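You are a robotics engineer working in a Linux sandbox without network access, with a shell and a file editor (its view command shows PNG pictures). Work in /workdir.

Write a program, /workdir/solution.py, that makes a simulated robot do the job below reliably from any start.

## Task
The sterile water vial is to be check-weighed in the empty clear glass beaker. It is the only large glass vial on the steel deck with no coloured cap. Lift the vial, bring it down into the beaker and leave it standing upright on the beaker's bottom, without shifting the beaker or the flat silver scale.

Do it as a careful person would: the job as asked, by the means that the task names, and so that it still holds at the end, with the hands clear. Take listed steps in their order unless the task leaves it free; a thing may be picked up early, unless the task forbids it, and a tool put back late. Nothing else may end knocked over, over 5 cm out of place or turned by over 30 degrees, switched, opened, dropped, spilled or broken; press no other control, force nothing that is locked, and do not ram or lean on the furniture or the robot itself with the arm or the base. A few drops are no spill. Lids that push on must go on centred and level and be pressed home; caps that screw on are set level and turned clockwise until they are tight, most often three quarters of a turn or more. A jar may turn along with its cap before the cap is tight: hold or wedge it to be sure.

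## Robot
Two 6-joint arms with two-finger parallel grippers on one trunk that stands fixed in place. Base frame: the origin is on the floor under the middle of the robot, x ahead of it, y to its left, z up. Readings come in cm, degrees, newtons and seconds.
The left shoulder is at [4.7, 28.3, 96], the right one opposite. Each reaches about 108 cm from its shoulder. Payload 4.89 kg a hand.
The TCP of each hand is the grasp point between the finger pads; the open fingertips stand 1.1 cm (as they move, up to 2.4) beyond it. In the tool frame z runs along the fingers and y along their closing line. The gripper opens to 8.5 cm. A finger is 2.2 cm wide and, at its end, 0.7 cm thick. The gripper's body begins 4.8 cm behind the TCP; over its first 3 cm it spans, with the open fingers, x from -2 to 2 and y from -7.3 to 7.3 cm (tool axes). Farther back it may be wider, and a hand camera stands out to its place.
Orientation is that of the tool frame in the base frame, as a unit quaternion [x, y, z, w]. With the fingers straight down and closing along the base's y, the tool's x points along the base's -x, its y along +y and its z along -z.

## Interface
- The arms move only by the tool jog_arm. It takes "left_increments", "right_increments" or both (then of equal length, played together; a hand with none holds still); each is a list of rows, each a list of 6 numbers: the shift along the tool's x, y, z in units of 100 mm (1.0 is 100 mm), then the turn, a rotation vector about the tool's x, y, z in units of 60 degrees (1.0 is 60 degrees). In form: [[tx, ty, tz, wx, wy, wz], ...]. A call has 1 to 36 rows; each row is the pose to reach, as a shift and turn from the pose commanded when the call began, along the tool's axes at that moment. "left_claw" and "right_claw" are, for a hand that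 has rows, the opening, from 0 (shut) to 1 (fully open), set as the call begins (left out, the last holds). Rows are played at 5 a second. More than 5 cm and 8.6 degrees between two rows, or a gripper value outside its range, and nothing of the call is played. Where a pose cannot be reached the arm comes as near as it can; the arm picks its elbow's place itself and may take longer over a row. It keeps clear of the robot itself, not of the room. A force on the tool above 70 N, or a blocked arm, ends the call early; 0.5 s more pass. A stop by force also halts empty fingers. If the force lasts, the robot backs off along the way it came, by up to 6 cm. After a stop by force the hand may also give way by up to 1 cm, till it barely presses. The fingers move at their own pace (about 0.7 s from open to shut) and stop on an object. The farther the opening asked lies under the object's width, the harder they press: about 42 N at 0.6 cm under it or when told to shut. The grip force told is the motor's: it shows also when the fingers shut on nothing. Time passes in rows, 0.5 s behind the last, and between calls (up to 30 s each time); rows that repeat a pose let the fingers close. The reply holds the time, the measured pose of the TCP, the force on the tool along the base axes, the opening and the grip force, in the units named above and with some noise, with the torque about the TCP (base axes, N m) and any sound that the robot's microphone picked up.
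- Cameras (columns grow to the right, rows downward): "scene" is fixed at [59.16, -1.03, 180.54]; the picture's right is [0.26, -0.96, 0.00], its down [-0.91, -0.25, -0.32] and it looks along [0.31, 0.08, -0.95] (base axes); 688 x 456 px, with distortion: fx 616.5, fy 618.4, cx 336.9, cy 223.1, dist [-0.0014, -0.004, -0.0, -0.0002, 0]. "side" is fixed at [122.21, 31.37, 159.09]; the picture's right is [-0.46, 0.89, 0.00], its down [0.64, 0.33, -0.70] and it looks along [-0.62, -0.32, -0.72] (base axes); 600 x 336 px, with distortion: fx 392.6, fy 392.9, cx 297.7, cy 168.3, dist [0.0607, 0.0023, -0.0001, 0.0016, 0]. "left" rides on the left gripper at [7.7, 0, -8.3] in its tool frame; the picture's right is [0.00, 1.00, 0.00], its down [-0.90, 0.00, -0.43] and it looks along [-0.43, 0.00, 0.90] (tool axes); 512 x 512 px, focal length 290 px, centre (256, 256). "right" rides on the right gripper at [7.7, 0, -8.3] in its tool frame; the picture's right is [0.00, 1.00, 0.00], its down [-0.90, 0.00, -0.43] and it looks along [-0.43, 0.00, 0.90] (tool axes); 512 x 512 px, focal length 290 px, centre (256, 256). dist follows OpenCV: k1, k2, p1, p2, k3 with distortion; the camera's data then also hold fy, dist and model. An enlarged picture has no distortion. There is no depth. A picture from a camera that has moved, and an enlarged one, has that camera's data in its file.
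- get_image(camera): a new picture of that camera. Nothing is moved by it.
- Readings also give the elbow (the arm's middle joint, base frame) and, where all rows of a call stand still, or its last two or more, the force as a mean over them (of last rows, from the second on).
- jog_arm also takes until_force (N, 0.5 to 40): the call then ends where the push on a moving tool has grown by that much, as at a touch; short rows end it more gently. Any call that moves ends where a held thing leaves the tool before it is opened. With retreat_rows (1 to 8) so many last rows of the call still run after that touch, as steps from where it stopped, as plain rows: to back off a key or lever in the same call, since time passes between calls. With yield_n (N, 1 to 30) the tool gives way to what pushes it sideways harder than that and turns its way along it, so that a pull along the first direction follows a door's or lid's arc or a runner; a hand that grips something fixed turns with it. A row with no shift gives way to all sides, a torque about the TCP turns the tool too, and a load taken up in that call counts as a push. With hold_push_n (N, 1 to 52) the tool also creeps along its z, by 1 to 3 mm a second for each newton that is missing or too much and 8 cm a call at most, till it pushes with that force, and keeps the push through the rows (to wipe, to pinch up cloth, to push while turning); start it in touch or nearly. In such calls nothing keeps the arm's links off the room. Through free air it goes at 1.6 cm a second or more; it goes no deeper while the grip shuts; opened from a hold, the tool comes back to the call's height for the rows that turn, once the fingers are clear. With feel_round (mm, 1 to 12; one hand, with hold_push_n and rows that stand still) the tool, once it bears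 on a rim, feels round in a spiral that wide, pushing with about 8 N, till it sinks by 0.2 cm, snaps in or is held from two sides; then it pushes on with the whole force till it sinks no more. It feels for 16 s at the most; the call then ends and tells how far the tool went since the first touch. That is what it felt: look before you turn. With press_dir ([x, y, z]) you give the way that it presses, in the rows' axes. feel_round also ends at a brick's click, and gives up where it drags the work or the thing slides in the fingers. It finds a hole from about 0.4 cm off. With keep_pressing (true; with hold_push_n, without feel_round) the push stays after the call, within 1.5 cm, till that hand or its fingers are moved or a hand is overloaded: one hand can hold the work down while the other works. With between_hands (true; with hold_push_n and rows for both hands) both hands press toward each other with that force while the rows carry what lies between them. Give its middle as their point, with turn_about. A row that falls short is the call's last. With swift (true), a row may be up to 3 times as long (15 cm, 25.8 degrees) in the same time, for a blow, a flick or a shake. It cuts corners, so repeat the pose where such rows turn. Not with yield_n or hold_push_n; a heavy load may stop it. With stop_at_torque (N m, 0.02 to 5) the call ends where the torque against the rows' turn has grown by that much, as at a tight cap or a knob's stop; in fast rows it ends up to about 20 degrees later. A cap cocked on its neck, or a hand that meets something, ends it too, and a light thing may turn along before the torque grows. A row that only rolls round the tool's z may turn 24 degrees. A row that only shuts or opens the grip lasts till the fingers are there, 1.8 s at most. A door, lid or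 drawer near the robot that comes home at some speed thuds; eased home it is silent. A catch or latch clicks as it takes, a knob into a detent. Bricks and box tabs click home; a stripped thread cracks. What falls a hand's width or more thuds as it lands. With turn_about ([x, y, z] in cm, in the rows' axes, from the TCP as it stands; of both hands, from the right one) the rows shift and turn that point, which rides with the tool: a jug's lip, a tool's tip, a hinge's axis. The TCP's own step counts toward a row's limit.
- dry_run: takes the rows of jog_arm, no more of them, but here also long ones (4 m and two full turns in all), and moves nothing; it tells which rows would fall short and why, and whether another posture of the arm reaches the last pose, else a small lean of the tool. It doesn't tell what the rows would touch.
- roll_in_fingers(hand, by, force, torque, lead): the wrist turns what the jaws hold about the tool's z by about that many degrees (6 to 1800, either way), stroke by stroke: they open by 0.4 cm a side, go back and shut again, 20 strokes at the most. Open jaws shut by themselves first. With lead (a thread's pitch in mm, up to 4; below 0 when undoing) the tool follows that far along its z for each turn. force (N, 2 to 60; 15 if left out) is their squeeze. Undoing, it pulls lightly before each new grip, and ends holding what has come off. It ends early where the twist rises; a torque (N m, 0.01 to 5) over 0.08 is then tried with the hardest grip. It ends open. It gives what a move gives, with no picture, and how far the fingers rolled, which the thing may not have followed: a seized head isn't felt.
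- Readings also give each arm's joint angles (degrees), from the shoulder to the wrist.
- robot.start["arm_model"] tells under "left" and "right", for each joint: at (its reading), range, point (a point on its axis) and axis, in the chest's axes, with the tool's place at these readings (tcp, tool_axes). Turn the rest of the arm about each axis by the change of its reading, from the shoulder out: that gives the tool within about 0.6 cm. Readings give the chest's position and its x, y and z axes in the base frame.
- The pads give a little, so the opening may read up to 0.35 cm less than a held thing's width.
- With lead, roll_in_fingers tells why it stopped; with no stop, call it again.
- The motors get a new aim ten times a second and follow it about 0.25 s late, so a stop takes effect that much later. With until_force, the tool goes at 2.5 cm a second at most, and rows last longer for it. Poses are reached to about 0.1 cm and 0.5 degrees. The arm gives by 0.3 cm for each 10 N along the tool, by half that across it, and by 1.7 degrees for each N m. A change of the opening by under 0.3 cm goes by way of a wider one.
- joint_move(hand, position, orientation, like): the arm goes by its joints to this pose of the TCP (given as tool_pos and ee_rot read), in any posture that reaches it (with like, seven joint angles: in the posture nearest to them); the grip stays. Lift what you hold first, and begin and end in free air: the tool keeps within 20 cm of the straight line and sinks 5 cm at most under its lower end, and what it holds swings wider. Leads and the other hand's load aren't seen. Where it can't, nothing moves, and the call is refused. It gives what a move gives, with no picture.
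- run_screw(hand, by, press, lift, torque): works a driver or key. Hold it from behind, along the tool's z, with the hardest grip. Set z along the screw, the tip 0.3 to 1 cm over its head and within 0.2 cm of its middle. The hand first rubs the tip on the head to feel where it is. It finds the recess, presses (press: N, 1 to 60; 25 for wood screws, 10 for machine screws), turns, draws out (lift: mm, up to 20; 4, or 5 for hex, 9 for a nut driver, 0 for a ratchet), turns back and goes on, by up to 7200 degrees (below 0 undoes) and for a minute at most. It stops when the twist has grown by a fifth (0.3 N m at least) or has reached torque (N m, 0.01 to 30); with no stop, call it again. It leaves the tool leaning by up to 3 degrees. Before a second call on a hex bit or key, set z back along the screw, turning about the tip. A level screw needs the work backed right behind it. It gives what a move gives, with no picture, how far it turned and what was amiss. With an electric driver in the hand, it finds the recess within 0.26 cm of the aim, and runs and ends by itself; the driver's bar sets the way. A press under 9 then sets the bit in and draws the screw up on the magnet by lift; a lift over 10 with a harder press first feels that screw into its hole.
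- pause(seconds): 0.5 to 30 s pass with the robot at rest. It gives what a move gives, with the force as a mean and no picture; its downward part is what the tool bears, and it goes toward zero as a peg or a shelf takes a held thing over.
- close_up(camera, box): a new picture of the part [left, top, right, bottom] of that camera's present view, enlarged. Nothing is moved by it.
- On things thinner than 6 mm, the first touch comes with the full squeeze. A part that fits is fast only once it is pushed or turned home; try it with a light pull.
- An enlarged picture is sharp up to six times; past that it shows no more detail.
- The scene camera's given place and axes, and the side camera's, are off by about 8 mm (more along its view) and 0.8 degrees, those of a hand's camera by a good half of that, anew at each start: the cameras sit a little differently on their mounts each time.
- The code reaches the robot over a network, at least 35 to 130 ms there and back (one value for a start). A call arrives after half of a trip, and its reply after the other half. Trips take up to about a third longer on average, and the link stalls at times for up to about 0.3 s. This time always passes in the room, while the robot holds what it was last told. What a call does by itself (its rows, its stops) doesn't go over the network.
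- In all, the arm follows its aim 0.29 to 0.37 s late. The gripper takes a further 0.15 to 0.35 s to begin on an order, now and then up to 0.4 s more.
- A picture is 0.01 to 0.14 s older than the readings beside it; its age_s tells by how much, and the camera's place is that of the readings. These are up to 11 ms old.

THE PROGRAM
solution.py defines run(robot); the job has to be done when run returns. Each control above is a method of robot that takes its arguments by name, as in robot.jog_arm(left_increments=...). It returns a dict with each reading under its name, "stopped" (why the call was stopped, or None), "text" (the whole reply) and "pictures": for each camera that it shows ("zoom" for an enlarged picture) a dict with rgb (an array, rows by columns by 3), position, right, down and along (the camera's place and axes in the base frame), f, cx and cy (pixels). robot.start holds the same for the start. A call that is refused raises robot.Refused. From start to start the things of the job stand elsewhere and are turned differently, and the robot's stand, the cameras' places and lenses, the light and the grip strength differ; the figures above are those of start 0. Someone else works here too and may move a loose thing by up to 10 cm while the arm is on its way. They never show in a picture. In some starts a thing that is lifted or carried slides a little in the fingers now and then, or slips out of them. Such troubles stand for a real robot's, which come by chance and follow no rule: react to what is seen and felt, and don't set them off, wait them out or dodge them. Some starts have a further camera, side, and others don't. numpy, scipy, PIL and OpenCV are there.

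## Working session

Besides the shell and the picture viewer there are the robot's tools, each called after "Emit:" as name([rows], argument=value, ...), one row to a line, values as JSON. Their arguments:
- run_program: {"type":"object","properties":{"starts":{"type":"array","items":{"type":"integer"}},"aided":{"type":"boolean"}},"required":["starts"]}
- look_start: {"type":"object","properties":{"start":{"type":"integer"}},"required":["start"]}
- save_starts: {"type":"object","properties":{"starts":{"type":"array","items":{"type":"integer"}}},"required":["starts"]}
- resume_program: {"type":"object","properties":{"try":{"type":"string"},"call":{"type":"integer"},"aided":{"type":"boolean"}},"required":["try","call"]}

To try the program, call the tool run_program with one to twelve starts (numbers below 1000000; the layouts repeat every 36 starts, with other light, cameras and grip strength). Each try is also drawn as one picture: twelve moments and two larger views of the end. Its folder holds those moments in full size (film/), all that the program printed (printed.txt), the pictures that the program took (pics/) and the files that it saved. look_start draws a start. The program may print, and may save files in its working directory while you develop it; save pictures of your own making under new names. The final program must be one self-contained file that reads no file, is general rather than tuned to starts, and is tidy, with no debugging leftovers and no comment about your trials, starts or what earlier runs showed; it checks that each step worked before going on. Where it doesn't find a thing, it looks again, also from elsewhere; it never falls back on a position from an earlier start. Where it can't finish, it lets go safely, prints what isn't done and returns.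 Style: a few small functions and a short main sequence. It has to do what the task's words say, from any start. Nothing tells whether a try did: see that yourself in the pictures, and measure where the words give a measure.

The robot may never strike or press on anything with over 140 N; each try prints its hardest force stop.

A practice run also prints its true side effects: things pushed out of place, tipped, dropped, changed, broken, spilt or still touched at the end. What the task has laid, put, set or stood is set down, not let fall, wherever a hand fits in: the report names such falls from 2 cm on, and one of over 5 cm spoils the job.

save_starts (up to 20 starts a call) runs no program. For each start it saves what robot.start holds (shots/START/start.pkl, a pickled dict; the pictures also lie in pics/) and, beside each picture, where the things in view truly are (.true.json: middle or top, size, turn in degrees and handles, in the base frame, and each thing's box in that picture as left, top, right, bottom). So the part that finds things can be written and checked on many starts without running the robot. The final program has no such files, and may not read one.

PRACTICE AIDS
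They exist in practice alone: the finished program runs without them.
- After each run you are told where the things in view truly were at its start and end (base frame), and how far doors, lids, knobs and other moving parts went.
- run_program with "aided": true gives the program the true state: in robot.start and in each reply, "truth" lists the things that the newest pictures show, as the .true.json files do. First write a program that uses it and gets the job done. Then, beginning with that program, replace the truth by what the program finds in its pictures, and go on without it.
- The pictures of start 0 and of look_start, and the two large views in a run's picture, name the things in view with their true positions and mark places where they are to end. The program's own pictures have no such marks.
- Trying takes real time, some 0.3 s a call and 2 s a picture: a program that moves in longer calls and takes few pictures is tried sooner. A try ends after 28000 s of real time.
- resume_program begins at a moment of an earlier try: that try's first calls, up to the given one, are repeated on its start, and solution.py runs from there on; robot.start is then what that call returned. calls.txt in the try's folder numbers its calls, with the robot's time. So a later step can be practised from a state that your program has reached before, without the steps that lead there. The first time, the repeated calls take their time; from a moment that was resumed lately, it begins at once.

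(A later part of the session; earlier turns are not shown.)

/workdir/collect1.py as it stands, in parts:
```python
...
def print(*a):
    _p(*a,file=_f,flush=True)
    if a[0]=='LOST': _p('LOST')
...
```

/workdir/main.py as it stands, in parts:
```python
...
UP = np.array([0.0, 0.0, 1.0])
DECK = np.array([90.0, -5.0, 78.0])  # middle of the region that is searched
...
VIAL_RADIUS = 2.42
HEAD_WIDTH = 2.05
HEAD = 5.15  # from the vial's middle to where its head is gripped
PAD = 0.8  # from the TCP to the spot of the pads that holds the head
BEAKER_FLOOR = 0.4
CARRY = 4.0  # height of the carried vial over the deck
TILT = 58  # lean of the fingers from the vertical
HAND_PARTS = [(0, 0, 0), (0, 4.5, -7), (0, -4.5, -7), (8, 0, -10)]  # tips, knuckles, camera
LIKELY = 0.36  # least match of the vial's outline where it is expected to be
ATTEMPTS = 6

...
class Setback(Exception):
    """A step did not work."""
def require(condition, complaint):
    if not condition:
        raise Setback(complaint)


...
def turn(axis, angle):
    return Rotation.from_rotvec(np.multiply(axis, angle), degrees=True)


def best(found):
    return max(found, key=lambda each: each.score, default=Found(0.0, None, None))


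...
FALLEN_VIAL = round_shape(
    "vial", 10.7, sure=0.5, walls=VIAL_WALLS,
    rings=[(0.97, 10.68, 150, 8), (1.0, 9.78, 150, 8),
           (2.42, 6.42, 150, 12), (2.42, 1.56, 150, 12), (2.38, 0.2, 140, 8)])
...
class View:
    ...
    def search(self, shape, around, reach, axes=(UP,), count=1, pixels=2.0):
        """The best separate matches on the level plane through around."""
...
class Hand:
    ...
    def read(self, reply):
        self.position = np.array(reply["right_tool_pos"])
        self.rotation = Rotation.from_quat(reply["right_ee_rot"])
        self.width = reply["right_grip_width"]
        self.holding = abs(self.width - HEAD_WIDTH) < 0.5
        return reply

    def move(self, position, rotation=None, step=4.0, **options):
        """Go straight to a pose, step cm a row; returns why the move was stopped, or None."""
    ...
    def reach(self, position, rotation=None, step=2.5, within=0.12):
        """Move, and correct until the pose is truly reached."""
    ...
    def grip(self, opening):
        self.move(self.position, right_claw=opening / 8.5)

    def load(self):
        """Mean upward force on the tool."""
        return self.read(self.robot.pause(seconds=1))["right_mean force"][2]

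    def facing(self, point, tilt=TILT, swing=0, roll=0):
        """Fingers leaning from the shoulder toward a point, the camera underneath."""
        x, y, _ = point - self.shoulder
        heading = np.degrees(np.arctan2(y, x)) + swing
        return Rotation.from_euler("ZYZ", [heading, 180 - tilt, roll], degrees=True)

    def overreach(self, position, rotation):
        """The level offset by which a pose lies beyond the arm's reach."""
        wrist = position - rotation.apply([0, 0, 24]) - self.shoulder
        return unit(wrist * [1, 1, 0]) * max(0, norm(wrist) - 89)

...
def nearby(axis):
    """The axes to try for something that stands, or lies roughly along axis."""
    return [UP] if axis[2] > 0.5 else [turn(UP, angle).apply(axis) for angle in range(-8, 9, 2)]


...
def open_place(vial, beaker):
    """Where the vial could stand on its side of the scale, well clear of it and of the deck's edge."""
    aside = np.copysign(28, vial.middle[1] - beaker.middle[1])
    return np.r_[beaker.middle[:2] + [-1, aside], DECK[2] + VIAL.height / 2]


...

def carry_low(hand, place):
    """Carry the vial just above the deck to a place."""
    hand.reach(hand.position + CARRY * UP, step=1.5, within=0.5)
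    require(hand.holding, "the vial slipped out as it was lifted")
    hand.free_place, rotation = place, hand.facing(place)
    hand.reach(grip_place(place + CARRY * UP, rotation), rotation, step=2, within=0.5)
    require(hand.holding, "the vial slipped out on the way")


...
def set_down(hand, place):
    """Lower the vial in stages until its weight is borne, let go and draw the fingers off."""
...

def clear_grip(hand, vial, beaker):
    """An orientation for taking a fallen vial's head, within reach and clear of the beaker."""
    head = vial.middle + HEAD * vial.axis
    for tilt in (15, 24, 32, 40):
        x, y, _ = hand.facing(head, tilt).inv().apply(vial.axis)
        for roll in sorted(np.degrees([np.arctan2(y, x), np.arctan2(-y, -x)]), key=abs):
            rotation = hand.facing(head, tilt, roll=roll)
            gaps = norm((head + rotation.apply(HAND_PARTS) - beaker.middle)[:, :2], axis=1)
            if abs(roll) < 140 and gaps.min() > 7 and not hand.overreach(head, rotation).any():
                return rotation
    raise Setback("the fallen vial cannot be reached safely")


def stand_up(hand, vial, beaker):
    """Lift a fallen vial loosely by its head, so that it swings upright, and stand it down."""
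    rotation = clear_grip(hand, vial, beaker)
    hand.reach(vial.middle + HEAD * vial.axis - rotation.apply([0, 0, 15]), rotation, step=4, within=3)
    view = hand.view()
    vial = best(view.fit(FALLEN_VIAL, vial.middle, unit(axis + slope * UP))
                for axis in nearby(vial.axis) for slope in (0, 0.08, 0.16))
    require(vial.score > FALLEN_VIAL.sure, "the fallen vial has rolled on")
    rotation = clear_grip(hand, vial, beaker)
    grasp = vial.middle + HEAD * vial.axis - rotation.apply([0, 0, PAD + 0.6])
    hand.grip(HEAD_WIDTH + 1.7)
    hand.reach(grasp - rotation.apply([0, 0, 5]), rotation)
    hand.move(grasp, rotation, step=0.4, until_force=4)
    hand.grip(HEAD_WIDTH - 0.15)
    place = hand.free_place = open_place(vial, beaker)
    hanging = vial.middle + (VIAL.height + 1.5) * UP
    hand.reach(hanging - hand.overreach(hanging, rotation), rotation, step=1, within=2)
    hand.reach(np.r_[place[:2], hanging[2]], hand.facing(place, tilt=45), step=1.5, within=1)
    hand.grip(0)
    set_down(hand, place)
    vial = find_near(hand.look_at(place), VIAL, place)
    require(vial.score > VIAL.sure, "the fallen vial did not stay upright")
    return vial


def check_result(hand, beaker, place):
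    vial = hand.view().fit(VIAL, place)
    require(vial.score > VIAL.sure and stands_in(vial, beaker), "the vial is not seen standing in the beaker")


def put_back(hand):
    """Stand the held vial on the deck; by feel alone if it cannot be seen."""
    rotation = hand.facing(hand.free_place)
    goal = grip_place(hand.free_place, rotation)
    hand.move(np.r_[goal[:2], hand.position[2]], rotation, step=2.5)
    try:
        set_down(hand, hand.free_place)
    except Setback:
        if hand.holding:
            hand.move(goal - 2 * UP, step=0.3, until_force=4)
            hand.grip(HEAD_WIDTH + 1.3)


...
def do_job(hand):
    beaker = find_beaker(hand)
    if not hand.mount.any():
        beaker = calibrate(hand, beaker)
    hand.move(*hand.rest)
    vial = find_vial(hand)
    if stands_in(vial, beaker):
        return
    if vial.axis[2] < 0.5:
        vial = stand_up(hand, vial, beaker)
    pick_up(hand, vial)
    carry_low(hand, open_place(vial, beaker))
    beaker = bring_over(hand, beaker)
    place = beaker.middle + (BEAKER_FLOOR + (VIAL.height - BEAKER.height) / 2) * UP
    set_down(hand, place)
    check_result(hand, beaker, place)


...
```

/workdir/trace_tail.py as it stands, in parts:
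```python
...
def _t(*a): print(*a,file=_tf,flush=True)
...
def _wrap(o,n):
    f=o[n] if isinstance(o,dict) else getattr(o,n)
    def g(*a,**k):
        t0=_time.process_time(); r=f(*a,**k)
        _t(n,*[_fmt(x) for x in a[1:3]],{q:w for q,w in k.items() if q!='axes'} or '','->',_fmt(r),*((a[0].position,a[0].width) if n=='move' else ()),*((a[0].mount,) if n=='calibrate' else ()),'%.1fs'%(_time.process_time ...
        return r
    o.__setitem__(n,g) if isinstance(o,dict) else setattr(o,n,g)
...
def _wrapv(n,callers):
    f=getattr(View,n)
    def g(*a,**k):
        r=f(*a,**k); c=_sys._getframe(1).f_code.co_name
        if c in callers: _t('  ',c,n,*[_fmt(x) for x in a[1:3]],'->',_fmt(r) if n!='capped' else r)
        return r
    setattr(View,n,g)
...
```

```bash
cd /workdir && grep -n "" runs/015_start19/trace.txt | cut -c1-230 | sed -n '60,260p'
```

```text
60:move [ 89.13 -16.94  88.94] {'right_claw': 0.0} -> None [ 89.13 -16.95  88.94] 2.03 
61:pick_up F(0.61 [ 89.71 -16.84  83.45] )  -> None 
62:move [ 89.13 -16.95  92.94] R[ 17. 122.  -0.]  -> None [ 89.13 -16.92  92.95] 2.03 
63:move [ 89.04 -18.33  92.92] R[ 16. 122.   0.]  -> None [ 89.07 -18.37  92.88] 2.03 
64:carry_low [ 89.69 -18.14  83.35]  -> None 
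65:move [ 83.07 -18.37  92.88] R[ 14.  73. -13.] {'step': 2} -> None [ 83.11 -18.28  92.93] 2.03 
66:move [ 83.11 -18.28  92.93] {'right_claw': 0.9411764705882353} -> None [ 83.12 -18.29  92.95] 8.06 
67:move [ 83.12 -18.29 104.  ] {'step': 2} -> None [ 83.1  -18.35 104.01] 8.06 
68:move [ 53.62 -25.96 121.46] R[ -0. 180.   0.]  -> None [ 53.63 -26.01 121.51] 8.06 
69:PIC 15 scene ([82.7, -18.0, 80.4], 88) ([90.8, 10.2, 84.5], 0)
70:   spot capped beaker F(0.77 [90.78 10.21 85.84] ) -> False
71:move [85.92  6.91 99.08] R[ 31. 145.   0.] {'right_claw': 1} -> None [85.92  7.17 98.76] 8.5 
72:PIC 16 right ([82.7, -18.0, 80.4], 88) ([90.8, 10.2, 84.5], 0)
73:find_near beaker [91.65 10.42 84.25]  -> F(0.84 [90.7   9.87 84.57] ) 
74:find [beaker 6.25 [[0. 0. 1.]]]  -> F(0.84 [90.7   9.87 84.57] ) 1.3s
75:move [ 53.62 -25.96 121.46] R[ -0. 180.   0.]  -> None [ 53.72 -26.25 121.31] 8.5 
76:PIC 17 scene ([82.7, -18.0, 80.4], 88) ([90.8, 10.2, 84.5], 0)
77:   spot capped vial F(0.68 [111.11   7.13  85.05] ) -> True
78:   spot capped vial F(0.71 [109.92  -6.28  85.34] ) -> True
79:   spot capped vial F(0.71 [111.23   0.4   84.99] ) -> True
80:PIC 18 scene ([82.7, -18.0, 80.4], 88) ([90.8, 10.2, 84.5], 0)
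81:   spot capped vial F(0.81 [ 83.07 -17.39  81.33] [-1.  0.  0.]) -> False
82:move [ 76.82 -19.57  98.  ] R[ 18. 145.   0.] {'right_claw': 1} -> None [ 76.48 -19.66  97.88] 8.5 
83:PIC 19 right ([82.7, -18.0, 80.4], 88) ([90.8, 10.2, 84.5], 0)
84:find_near vial [ 83.23 -17.54  80.42]  -> F(0.64 [ 82.99 -17.95  80.16] [-1.  0.  0.]) 1.1s
85:find [vial 5.35 [[0. 0. 1.]]] [vial 2.42 [[1. 0. 0.] [0.98 0.17 0.  ] [0.94 0.34 0.  ]]]  -> F(0.64 [ 82.99 -17.95  80.16] [-1.  0.  0.]) 17.8s
86:clear_grip F(0.64 [ 82.99 -17.95  80.16] [-1.  0.  0.]) F(0.84 [90.7   9.87 84.57] )  -> R[ 19. 165.  19.] 
87:move [ 74.16 -19.19  94.65] R[ 19. 165.  19.]  -> None [ 74.25 -19.18  94.89] 8.5 
88:PIC 20 right ([82.7, -18.0, 80.4], 88) ([90.8, 10.2, 84.5], 0)
89:clear_grip F(0.70 [ 83.1  -17.94  80.02] [-1.  0.  0.]) F(0.84 [90.7   9.87 84.57] )  -> R[ 18. 165.  19.] 
90:move [ 74.25 -19.18  94.89] {'right_claw': 0.4411764705882353} -> None [ 74.28 -19.13  94.9 ] 3.74 
91:move [ 76.38 -18.46  86.2 ] R[ 18. 165.  19.]  -> None [ 76.52 -18.38  86.18] 3.74 
92:move [ 76.38 -18.46  86.2 ] R[ 18. 165.  19.]  -> None [ 76.34 -18.49  86.22] 3.74 
93:move [ 77.61 -18.05  81.37] R[ 18. 165.  19.] {'step': 0.4, 'until_force': 4} -> None [ 77.53 -18.07  81.48] 3.74 
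94:move [ 77.53 -18.07  81.48] {'right_claw': 0.22352941176470587} -> None [ 77.53 -18.07  81.48] 2.06 
95:move [ 83.1  -17.94  92.22] R[ 18. 165.  19.]  -> stopped in row 13 (right hand): the held thing left the tool; the commanded pose is now the measured one [ 82.2  -17.86  90.37] 1.94 
96:move [ 82.2  -17.86 104.  ] {'step': 2} -> None [ 82.07 -17.85 104.12] 1.94 
97:move [ 89.05 -18.31 104.12] R[ 16. 122.   0.] {'step': 2.5} -> None [ 89.05 -18.29 103.97] 1.94 
98:load  -> -0.1 
99:PIC 21 right ([84.7, -17.4, 80.4], 88) ([90.8, 10.2, 84.5], 0)
100:move [ 89.05 -18.31  86.92] {'step': 0.3, 'until_force': 4} -> None [ 89.2  -18.4   86.95] 1.94 
101:move [ 89.2  -18.4   86.95] {'right_claw': 0.39411764705882346} -> None [ 89.2  -18.4   86.95] 3.31 
102:move [ 89.2 -18.4 104. ] {'step': 2} -> None [ 89.09 -18.31 103.92] 3.31 
103:move [ 53.62 -25.96 121.46] R[ -0. 180.   0.]  -> None [ 53.57 -26.   121.55] 3.31 
104:PIC 22 scene ([84.7, -17.4, 80.4], 88) ([90.8, 10.2, 84.5], 0)
105:   spot capped beaker F(0.77 [90.78 10.21 85.84] ) -> False
106:move [85.92  6.91 99.08] R[ 31. 145.   0.] {'right_claw': 1} -> None [86.21  6.83 98.96] 8.54 
107:PIC 23 right ([84.7, -17.4, 80.4], 88) ([90.8, 10.2, 84.5], 0)
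108:find_near beaker [91.65 10.42 84.25]  -> F(0.83 [90.71  9.87 84.54] ) 
109:find [beaker 6.25 [[0. 0. 1.]]]  -> F(0.83 [90.71  9.87 84.54] ) 1.1s
110:move [ 53.62 -25.96 121.46] R[ -0. 180.   0.]  -> None [ 53.35 -25.89 121.46] 8.54 
111:PIC 24 scene ([84.7, -17.4, 80.4], 88) ([90.8, 10.2, 84.5], 0)
112:   spot capped vial F(0.68 [111.19   7.14  84.91] ) -> True
113:   spot capped vial F(0.71 [109.92  -6.28  85.34] ) -> True
114:   spot capped vial F(0.71 [111.15   0.4   85.13] ) -> True
115:PIC 25 scene ([84.7, -17.4, 80.4], 88) ([90.8, 10.2, 84.5], 0)
116:   spot capped vial F(0.75 [ 85.17 -16.81  81.09] [-1.   -0.03  0.  ]) -> False
117:move [ 78.87 -18.81  98.  ] R[ 18. 145.   0.] {'right_claw': 1} -> None [ 78.75 -18.83  97.78] 8.54 
118:PIC 26 right ([84.7, -17.4, 80.4], 88) ([90.8, 10.2, 84.5], 0)
119:find_near vial [ 85.28 -16.77  80.42]  -> F(0.64 [ 84.75 -17.47  80.54] [-1.  0.  0.]) 1.1s
120:find [vial 5.35 [[0. 0. 1.]]] [vial 2.42 [[1. 0. 0.] [0.98 0.17 0.  ] [0.94 0.34 0.  ]]]  -> F(0.64 [ 84.75 -17.47  80.54] [-1.  0.  0.]) 14.0s
121:clear_grip F(0.64 [ 84.75 -17.47  80.54] [-1.  0.  0.]) F(0.83 [90.71  9.87 84.54] )  -> R[ 18. 165.  19.] 
122:move [ 75.92 -18.7   95.03] R[ 18. 165.  19.]  -> None [ 76.   -18.77  95.23] 8.54 
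123:PIC 27 right ([84.7, -17.4, 80.4], 88) ([90.8, 10.2, 84.5], 0)
124:clear_grip F(0.71 [ 83.84 -17.42  80.8 ] [-0.99 -0.03  0.16]) F(0.83 [90.71  9.87 84.54] )  -> R[ 19. 165.  18.] 
125:move [ 76.   -18.77  95.23] {'right_claw': 0.4411764705882353} -> None [ 76.01 -18.76  95.23] 3.82 
126:move [ 77.18 -18.12  87.79] R[ 19. 165.  18.]  -> None [ 77.2  -18.07  87.63] 3.82 
127:move [ 77.18 -18.12  87.79] R[ 19. 165.  18.]  -> None [ 77.17 -18.17  87.81] 3.82 
128:move [ 78.41 -17.71  82.96] R[ 19. 165.  18.] {'step': 0.4, 'until_force': 4} -> None [ 78.35 -17.67  83.07] 3.82 
129:move [ 78.35 -17.67  83.07] {'right_claw': 0.22352941176470587} -> None [ 78.35 -17.68  83.09] 1.9 
130:move [ 83.84 -17.42  93.  ] R[ 19. 165.  18.]  -> None [ 83.87 -17.36  93.13] 1.9 
131:move [ 89.71 -18.13  93.  ] R[ 16. 135.   0.]  -> None [ 89.7  -18.15  92.89] 1.9 
132:move [ 89.7  -18.15  92.89] {'right_claw': 0.0} -> None [ 89.7  -18.16  92.87] 0.01 
133:load  -> 0.11 
134:move [ 89.7  -18.15 104.  ] {'step': 2} -> None [ 89.76 -18.13 103.91] 0.01 
135:move [ 53.62 -25.96 121.46] R[ -0. 180.   0.]  -> None [ 53.85 -26.21 121.8 ] 0.01 
136:PIC 28 scene ([84.7, -17.4, 80.4], 88) ([90.8, 10.2, 84.5], 0)
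137:   spot capped beaker F(0.77 [90.78 10.21 85.84] ) -> False
138:move [85.92  6.91 99.08] R[ 31. 145.   0.] {'right_claw': 1} -> None [85.52  6.9  98.77] 8.55 
139:PIC 29 right ([84.7, -17.4, 80.4], 88) ([90.8, 10.2, 84.5], 0)
140:find_near beaker [91.65 10.42 84.25]  -> F(0.84 [90.68  9.87 84.57] ) 
141:find [beaker 6.25 [[0. 0. 1.]]]  -> F(0.84 [90.68  9.87 84.57] ) 1.1s
142:move [ 53.62 -25.96 121.46] R[ -0. 180.   0.]  -> None [ 53.72 -26.21 120.9 ] 8.55 
143:PIC 30 scene ([84.7, -17.4, 80.4], 88) ([90.8, 10.2, 84.5], 0)
144:   spot capped vial F(0.68 [111.19   7.15  84.91] ) -> True
145:   spot capped vial F(0.71 [109.92  -6.28  85.34] ) -> True
146:   spot capped vial F(0.71 [111.23   0.4   84.99] ) -> True
147:PIC 31 scene ([84.7, -17.4, 80.4], 88) ([90.8, 10.2, 84.5], 0)
148:   spot capped vial F(0.75 [ 85.13 -16.8   81.18] [-1.   -0.03  0.  ]) -> False
149:move [ 78.87 -18.81  98.  ] R[ 18. 145.   0.] {'right_claw': 1} -> None [ 78.94 -18.53  98.02] 8.55 
150:PIC 32 right ([84.7, -17.4, 80.4], 88) ([90.8, 10.2, 84.5], 0)
151:find_near vial [ 85.28 -16.77  80.42]  -> F(0.66 [ 84.83 -17.39  80.37] [-1.   -0.03  0.  ]) 1.2s
152:find [vial 5.35 [[0. 0. 1.]]] [vial 2.42 [[1. 0. 0.] [0.98 0.17 0.  ] [0.94 0.34 0.  ]]]  -> F(0.66 [ 84.83 -17.39  80.37] [-1.   -0.03  0.  ]) 16.8s
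153:clear_grip F(0.66 [ 84.83 -17.39  80.37] [-1.   -0.03  0.  ]) F(0.84 [90.68  9.87 84.57] )  -> R[ 18. 165.  17.] 
154:move [ 76.   -18.8   94.86] R[ 18. 165.  17.]  -> None [ 75.82 -18.86  95.04] 8.55 
155:PIC 33 right ([84.7, -17.4, 80.4], 88) ([90.8, 10.2, 84.5], 0)
156:clear_grip F(0.62 [ 85.33 -17.27  79.79] [-1.   -0.03  0.  ]) F(0.84 [90.68  9.87 84.57] )  -> R[ 18. 165.  17.] 
157:move [ 75.82 -18.86  95.04] {'right_claw': 0.4411764705882353} -> None [ 75.82 -18.86  95.04] 3.78 
158:move [ 78.61 -17.97  85.97] R[ 18. 165.  17.]  -> None [ 78.56 -17.98  86.02] 3.78 
159:move [ 79.84 -17.56  81.14] R[ 18. 165.  17.] {'step': 0.4, 'until_force': 4} -> None [ 79.89 -17.49  81.14] 3.78 
160:move [ 79.89 -17.49  81.14] {'right_claw': 0.22352941176470587} -> None [ 79.89 -17.49  81.15] 2.03 
161:move [ 85.33 -17.27  91.99] R[ 18. 165.  17.]  -> None [ 85.38 -17.41  91.99] 1.88 
162:move [ 89.68 -18.13  91.99] R[ 16. 135.   0.]  -> None [ 89.63 -17.99  92.05] 1.88 
163:move [ 89.63 -17.99  92.05] {'right_claw': 0.0} -> None [ 89.63 -17.99  92.04] 0.0 
164:load  -> -0.12 
165:move [ 89.63 -17.99 104.  ] {'step': 2} -> None [ 89.78 -18.12 103.86] 0.0 
166:move [ 53.62 -25.96 121.46] R[ -0. 180.   0.]  -> None [ 53.62 -25.87 121.82] 0.0 
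167:PIC 34 scene ([86.0, -17.1, 80.4], 88) ([90.8, 10.2, 84.5], 0)
168:   spot capped beaker F(0.77 [90.78 10.21 85.84] ) -> False
169:move [85.92  6.91 99.08] R[ 31. 145.   0.] {'right_claw': 1} -> None [86.28  6.66 98.99] 8.52 
170:PIC 35 right ([86.0, -17.1, 80.4], 88) ([90.8, 10.2, 84.5], 0)
171:find_near beaker [91.65 10.42 84.25]  -> F(0.83 [90.72  9.86 84.57] ) 
172:find [beaker 6.25 [[0. 0. 1.]]]  -> F(0.83 [90.72  9.86 84.57] ) 1.2s
173:move [ 53.62 -25.96 121.46] R[ -0. 180.   0.]  -> None [ 53.64 -25.98 121.32] 8.52 
174:PIC 36 scene ([86.0, -17.1, 80.4], 88) ([90.8, 10.2, 84.5], 0)
175:   spot capped vial F(0.68 [111.17   7.14  84.96] ) -> True
176:   spot capped vial F(0.71 [109.92  -6.28  85.34] ) -> True
177:   spot capped vial F(0.71 [111.15   0.4   85.13] ) -> True
178:PIC 37 scene ([86.0, -17.1, 80.4], 88) ([90.8, 10.2, 84.5], 0)
179:   spot capped vial F(0.80 [ 86.43 -16.56  81.04] [-1.   -0.03  0.  ]) -> False
180:move [ 80.15 -18.55  98.  ] R[ 18. 145.   0.] {'right_claw': 1} -> None [ 80.02 -18.59  97.78] 8.52 
181:PIC 38 right ([86.0, -17.1, 80.4], 88) ([90.8, 10.2, 84.5], 0)
182:find_near vial [ 86.55 -16.52  80.42]  -> F(0.67 [ 86.19 -17.1   80.25] [-1.   -0.03  0.  ]) 1.0s
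183:find [vial 5.35 [[0. 0. 1.]]] [vial 2.42 [[1. 0. 0.] [0.98 0.17 0.  ] [0.94 0.34 0.  ]]]  -> F(0.67 [ 86.19 -17.1   80.25] [-1.   -0.03  0.  ]) 16.1s
184:clear_grip F(0.67 [ 86.19 -17.1   80.25] [-1.   -0.03  0.  ]) F(0.83 [90.72  9.86 84.57] )  -> R[ 18. 165.  17.] 
185:move [ 77.36 -18.49  94.74] R[ 18. 165.  17.]  -> None [ 77.31 -18.61  94.96] 8.52 
186:PIC 39 right ([86.0, -17.1, 80.4], 88) ([90.8, 10.2, 84.5], 0)
187:clear_grip F(0.66 [ 86.48 -17.02  79.83] [-1.   -0.03  0.  ]) F(0.83 [90.72  9.86 84.57] )  -> R[ 18. 165.  17.] 
188:move [ 77.31 -18.61  94.96] {'right_claw': 0.4411764705882353} -> None [ 77.32 -18.6   94.96] 3.78 
189:move [ 79.76 -17.72  86.01] R[ 18. 165.  17.]  -> None [ 79.74 -17.77  86.08] 3.78 
190:move [ 80.99 -17.31  81.18] R[ 18. 165.  17.] {'step': 0.4, 'until_force': 4} -> None [ 81.03 -17.2   81.18] 3.78 
191:move [ 81.03 -17.2   81.18] {'right_claw': 0.22352941176470587} -> None [ 81.02 -17.2   81.17] 2.04 
192:move [ 86.48 -17.02  92.03] R[ 18. 165.  17.]  -> None [ 86.48 -17.09  91.89] 2.04 
193:move [ 89.72 -18.14  92.03] R[ 16. 135.  -0.]  -> None [ 89.71 -18.14  92.02] 2.04 
194:move [ 89.71 -18.14  92.02] {'right_claw': 0.0} -> None [ 89.72 -18.13  91.97] 2.04 
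195:load  -> -1.39 
196:PIC 40 right ([94.5, -16.8, 93.3], 112) ([90.8, 10.2, 84.5], 0)
197:move [ 89.72 -18.13 104.  ] {'step': 2} -> None [ 89.73 -18.03 104.09] 2.04 
198:move [ 89.07 -18.32 104.09] R[ 16. 122.   0.] {'step': 2.5} -> None [ 89.1  -18.29 104.08] 2.04 
199:load  -> -1.6 
200:PIC 41 right ([93.5, -17.0, 106.4], 125) ([90.8, 10.2, 84.5], 0)
201:move [ 89.07 -18.32  86.92] {'step': 0.3, 'until_force': 4} -> None [ 89.17 -18.29  87.08] 2.04 
202:   NOTE heard: thud
203:move [ 89.17 -18.29  87.08] {'right_claw': 0.39411764705882346} -> None [ 89.17 -18.29  87.07] 3.32 
204:move [ 89.17 -18.29 104.  ] {'step': 2} -> None [ 88.92 -18.28 103.89] 3.32 
205:move [ 53.62 -25.96 121.46] R[ -0. 180.   0.]  -> None [ 53.58 -26.07 121.2 ] 3.32 
```

View /workdir/runs/015_start19/film.png

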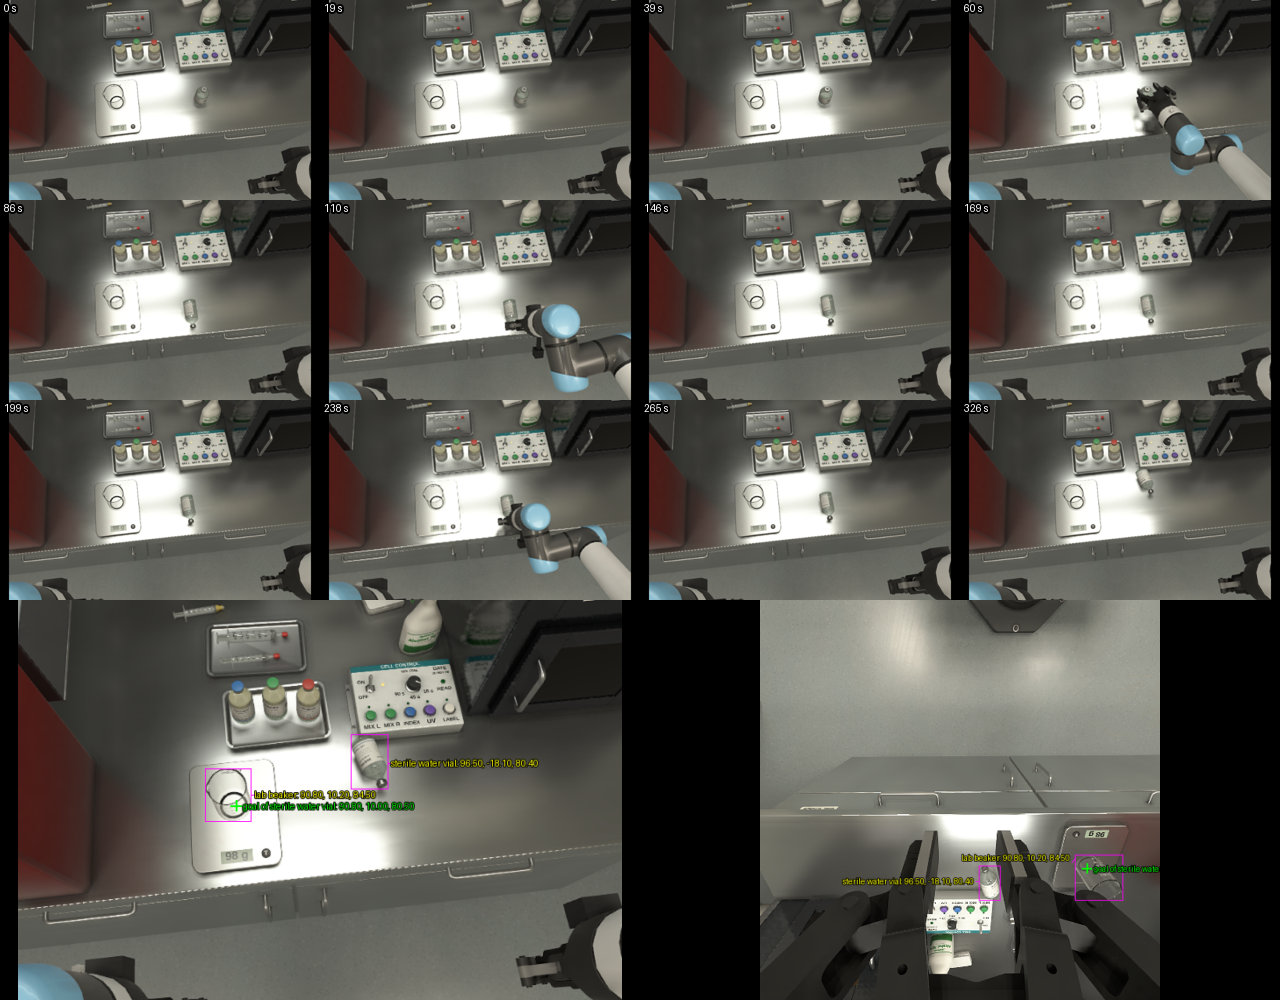

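```bash
cd /workdir && python3 -c "
import pickle,numpy as np,glob
s=pickle.load(open(sorted(glob.glob('shots/*/start.pkl'))[0],'rb'))
m=s['arm_model']['right']
for k,v in m.items(): print(k,v)
"; grep -n -A22 "clear_grip" runs/014_start20/trace.txt | cut -c1-200 | head -50; cat tip_tail.py
```

```text
at [11.18, 1.41, 0.0, 88.05, 89.45, 89.94, 11.16]
range [[-170.0, 170.0], [-95.0, 112.0], [0.0, 0.0], [2.0, 164.0], [-66.0, 273.0], [-170.0, 170.0], [-175.0, 175.0]]
point [[6.0, -42.0, 0.0], [3.32, -28.46, 0.0], [3.32, -28.46, 0.0], [6.89, -41.11, 42.49], [45.35, -33.51, 42.85], [42.89, -21.05, 42.85], [52.69, -19.1, 32.85]]
axis [[0.0, 0.0, 1.0], [-0.1939, 0.981, 0.0], [0.0, 0.0, 0.0], [-0.1939, 0.981, 0.0], [0.1939, -0.981, 0.0], [-0.981, -0.1939, 0.0004], [-0.0006, 0.001, -1.0]]
slides [False, False, False, False, False, False, False]
tcp [52.68, -19.09, 18.64]
tool_axes [[-1.0, -0.0003, 0.0006], [-0.0003, 1.0, 0.001], [-0.0006, 0.001, -1.0]]
60:clear_grip F(0.66 [ 82.01 -12.58  80.33] [-0.41 -0.91  0.  ]) F(0.78 [85.6   9.81 84.61] )  -> R[ 18. 165. -48.] 
61-move [ 76.24 -18.51  94.82] R[ 18. 165. -48.]  -> None [ 76.06 -18.65  94.65] 8.51 
62-PIC 14 right ([82.0, -12.6, 80.4], 88) ([85.8, 10.2, 84.5], 0)
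63:clear_grip F(0.83 [ 81.8  -12.85  80.81] [-0.41 -0.91  0.  ]) F(0.78 [85.6   9.81 84.61] )  -> R[ 18. 165. -49.] 
64-move [ 76.06 -18.65  94.65] {'right_claw': 0.4411764705882353} -> None [ 76.06 -18.64  94.67] 3.71 
65-move [ 78.13 -18.07  87.  ] R[ 18. 165. -49.]  -> None [ 78.27 -18.09  87.  ] 3.71 
66-move [ 78.13 -18.07  87.  ] R[ 18. 165. -49.]  -> None [ 78.1  -18.07  86.97] 3.71 
67-move [ 79.36 -17.66  82.17] R[ 18. 165. -49.] {'step': 0.4, 'until_force': 4} -> None [ 79.3  -17.69  82.08] 3.71 
68-move [ 79.3  -17.69  82.08] {'right_claw': 0.22352941176470587} -> None [ 79.3  -17.69  82.09] 2.09 
69-move [ 81.8  -12.85  93.01] R[ 18. 165. -49.]  -> None [ 81.72 -12.71  93.05] 2.04 
70-move [ 84.6  -18.19  93.01] R[ 17. 135.   0.]  -> None [ 84.52 -18.33  92.98] 2.04 
71-move [ 84.52 -18.33  92.98] {'right_claw': 0.0} -> None [ 84.52 -18.34  92.98] 2.04 
72-load  -> -1.64 
73-PIC 15 right ([86.9, -17.5, 86.6], 13) ([85.8, 10.2, 84.5], 0)
74-held_vial  -> F(0.56 [ 86.91 -17.6   86.52] [-0.24 -0.07  0.97]) 1.0s
75-move [ 83.8  -18.45  93.4 ] R[ 16. 149.  -1.]  -> None [ 83.89 -18.47  93.53] 2.04 
76-move [ 83.8  -18.45  93.4 ] R[ 16. 149.  -1.]  -> None [ 83.77 -18.39  93.4 ] 2.04 
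77-PIC 16 right ([84.6, -18.1, 86.6], 2) ([85.8, 10.2, 84.5], 0)
78-held_vial  -> F(0.55 [ 84.54 -18.13  86.51] [0. 0. 1.]) 0.9s
79-move [ 83.77 -18.39  91.24] {'step': 0.5, 'until_force': 2.5} -> None [ 83.92 -18.37  91.17] 2.04 
80-PIC 17 right ([84.8, -18.0, 84.4], 2) ([85.8, 10.2, 84.5], 0)
81-held_vial  -> F(0.56 [ 84.69 -18.11  84.28] [0. 0. 1.]) 0.9s
82-move [ 83.92 -18.37  89.04] {'step': 0.12, 'until_force': 2} -> stopped in row 12 (right hand): the force on the tool changed by as much as was asked; the commanded pose now lies on the row's line,
83-load  -> 0.15 
84-PIC 18 right ([84.6, -17.9, 83.4], 2) ([85.8, 10.2, 84.5], 0)
85-held_vial  -> F(0.56 [ 84.5  -18.02  83.32] [-0.   -0.01  1.  ]) 0.9s

def _before(robot):
    T={t['name']:t for t in robot.start['truth']}; v=np.array(T['sterile water vial']['centre'])
    ang,x,y=_ANG[min(_ANG,key=lambda k:norm(np.subtract(k,v[:2])))]
    h=Hand(robot); R=h.facing(v,68); g=grip_place(v,R)
    h.move(g-R.apply([0,0,8])+8*UP,R); h.reach(g,R); h.grip(0); h.move(g+6*UP)
    R=Rotation.from_euler('ZYZ',[ang,188,0],degrees=True)
    h.move(np.array([x,y,92.]),R,step=2); h.move(np.array([x,y,81.]),R,step=.4,until_force=2.5); h.grip(6)
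    h.move(h.position+15*UP); h.move(*h.rest,right_claw=1)
    robot.start={**robot.start,**{k:x for k,x in robot.pause(seconds=3).items() if k!='pictures'}}
    _t('======== TIPPED',ang)
_ANG={(90,-22.5):(90,90,-17),(89.1,-22.8):(0,90,-22),(92.9,-18.6):(-150,84,-20)}
```

```bash
cd /workdir && cp main.py main_v3.py && python3 - <<'E'
s=open('main.py').read()
a=s.index('def clear_grip'); b=s.index('def check_result')
s=s[:a]+'''def clear_grip(hand, vial, beaker):
    """The most usual grip on a fallen vial's head that reach and the beaker allow, and its tilt."""
    head = vial.middle + HEAD * vial.axis
    for tilt in (TILT, 73, 90, 110, 125):
        for side in (0, 15, -15, 30, -30):
            rotation = Rotation.from_euler("ZXY", [heading(vial.axis), side, 270 - tilt], degrees=True)
            gaps = norm((head + rotation.apply(HAND_PARTS) - beaker.middle)[:, :2], axis=1)
            if gaps.min() > 7 and not hand.overreach(head - rotation.apply([0, 0, 6]), rotation).any():
                return rotation, tilt
    raise Setback("the fallen vial cannot be reached safely")


def pick_up_fallen(hand, vial, rotation):
    """Close in on the vial that lies on the deck or the scale, and grip its head."""
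    hand.grip(HEAD_WIDTH + 1.9)
    for gap in (16, 6):
        position = vial.middle + HEAD * vial.axis - rotation.apply([0, 0, gap])
        hand.reach(position - hand.overreach(position, rotation), rotation, within=0.6)
        view, level = hand.view(), np.r_[vial.middle[:2], DECK[2] + VIAL_RADIUS]
        vial = best(view.search(FALLEN_VIAL, level + lift * UP, 2.5, nearby(vial.axis))[0]
                    for lift in (0, SCALE_HEIGHT))
        require(vial.score > LIKELY, "the fallen vial has rolled on")
    grasp = vial.middle + HEAD * vial.axis - rotation.apply([0, 0, PAD])
    hand.move(grasp, rotation, step=0.4, until_force=4)
    hand.grip(0)
    require(hand.holding, "the fingers missed the fallen vial's head")


def stand_up(hand, vial, beaker):
    """Stand a fallen vial on the open deck; if the grip does not allow that, lay it there crosswise."""
    rotation, tilt = clear_grip(hand, vial, beaker)
    place = hand.free_place = open_place(vial, beaker)
    pick_up_fallen(hand, vial, rotation)
    if tilt < 90:
        carry_low(hand, place, tilt)
        set_down(hand, place)
        return
    hand.reach(hand.position + CARRY * UP, step=1.5, within=0.5)
    rotation = turn(UP, heading(place - beaker.middle) - heading(vial.axis)) * rotation
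    position = np.r_[place[:2], hand.position[2]]
    hand.reach(position - hand.overreach(position, rotation), rotation, step=2, within=1)
    hand.move(np.r_[hand.position[:2], DECK[2] + VIAL_RADIUS], step=0.3, until_force=2.5)
    hand.grip(HEAD_WIDTH + 1.3)


'''+s[b:]
s=s.replace('''def carry_low(hand, place):''','''def carry_low(hand, place, tilt=TILT):''').replace("place, hand.facing(place)\n","place, hand.facing(place, tilt)\n")
s=s.replace('''        x, y, _ = point - self.shoulder
        heading = np.degrees(np.arctan2(y, x)) + swing
        return Rotation.from_euler("ZYZ", [heading, 180 - tilt, roll], degrees=True)''','''        angles = [heading(point - self.shoulder) + swing, 180 - tilt, roll]
        return Rotation.from_euler("ZYZ", angles, degrees=True)''')
s=s.replace('''def best(found):''','''def heading(vector):
    return np.degrees(np.arctan2(vector[1], vector[0]))


def best(found):''')
s=s.replace('''        vial = stand_up(hand, vial, beaker)
''','''        stand_up(hand, vial, beaker)
        raise Setback("the vial had fallen over")
''')
s=s.replace("BEAKER_FLOOR = 0.4\n","BEAKER_FLOOR = 0.4\nSCALE_HEIGHT = 1.8\n").replace("ATTEMPTS = 6","ATTEMPTS = 9")
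s=s.replace("HAND_PARTS = [(0, 0, 0), (0, 4.5, -7), (0, -4.5, -7), (8, 0, -10)]  # tips, knuckles, camera","HAND_PARTS = [(0, 0, 0), (0, 4.5, -7), (0, -4.5, -7), (-2, 0, -13), (8, 0, -10)]  # from tips to camera")
s=s.replace("hand.move(goal - 2 * UP, step=0.3","hand.move(goal - 5 * UP, step=0.3")
open('main.py','w').write(s)
E
cat > drop_tail.py <<'E'

_wrap(globals(),'pick_up_fallen'); _wrapv('search',('pick_up_fallen',))
def _before(robot):
    T={t['name']:t for t in robot.start['truth']}; v=np.array(T['sterile water vial']['centre'])
    ang,dy=_MODE[min(_MODE,key=lambda k:norm(np.subtract(k,v[:2])))]; G=globals(); print('tip',ang,dy); f=G['bring_over']
    def g(hand,beaker):
        G['bring_over']=f
        d=turn(UP,ang).apply([1,0,0])
        R=turn(np.cross(UP,d),48)*hand.rotation
        P=hand.position+[0,dy,0]+5*d; hand.move(P-hand.overreach(P,R),R,step=2)
        if d[0]>-.9: hand.move(hand.position-8*UP,step=.4,until_force=2.5)
        hand.grip(8); robot.pause(seconds=2)
        _t('======== TIPPED',ang)
        raise Setback('harness')
    G['bring_over']=g
_MODE={(87.8,-9.8):(92,8),(84.0,-23.5):(10,0),(92.7,-18.3):(100,0),(101.1,-8.4):(-50,0),(89.1,-22.8):(190,0),(90,-22.5):(-95,0),(92.9,-18.6):(50,0),(87.9,-11.4):(-135,0)}
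E
python3 - <<'E'
# wrist height in the harness poses
import numpy as np,sys
sys.path.insert(0,'/workdir')
from main import *
for ang in (92,10,100,-50,190,-95,50,-135):
    d=turn(UP,ang).apply([1,0,0]); R=turn(np.cross(UP,d),48)*Rotation.from_euler('ZYZ',[17,122,0],degrees=True)
    print(ang,(86.5+R.apply([[0,0,-24],[8,0,-9]])[:,2]).round(1))
E
```

```text
92 [98.9 87.4]
10 [110.   93.9]
100 [96.9 86.2]
-50 [100.9  88.6]
190 [80.  76.4]
-95 [89.3 81.8]
50 [107.7  92.6]
-135 [81.7 77.4]
```

```bash
cd /workdir && python3 - <<'E'
s=open('drop_tail.py').read()
s=s.replace("        P=hand.position+[0,dy,0]","        if d[0]<.1: R=Rotation.from_euler('ZXY',[ang,0,212],degrees=True)\n        P=hand.position+[0,dy,0]").replace("if d[0]>-.9: hand.move(hand.position-8*UP","hand.move(hand.position-13*UP")
open('drop_tail.py','w').write(s)
E
cat main.py trace_tail.py drop_tail.py > solution.py; python3 -c "import solution"
```

```text
(no output)
```

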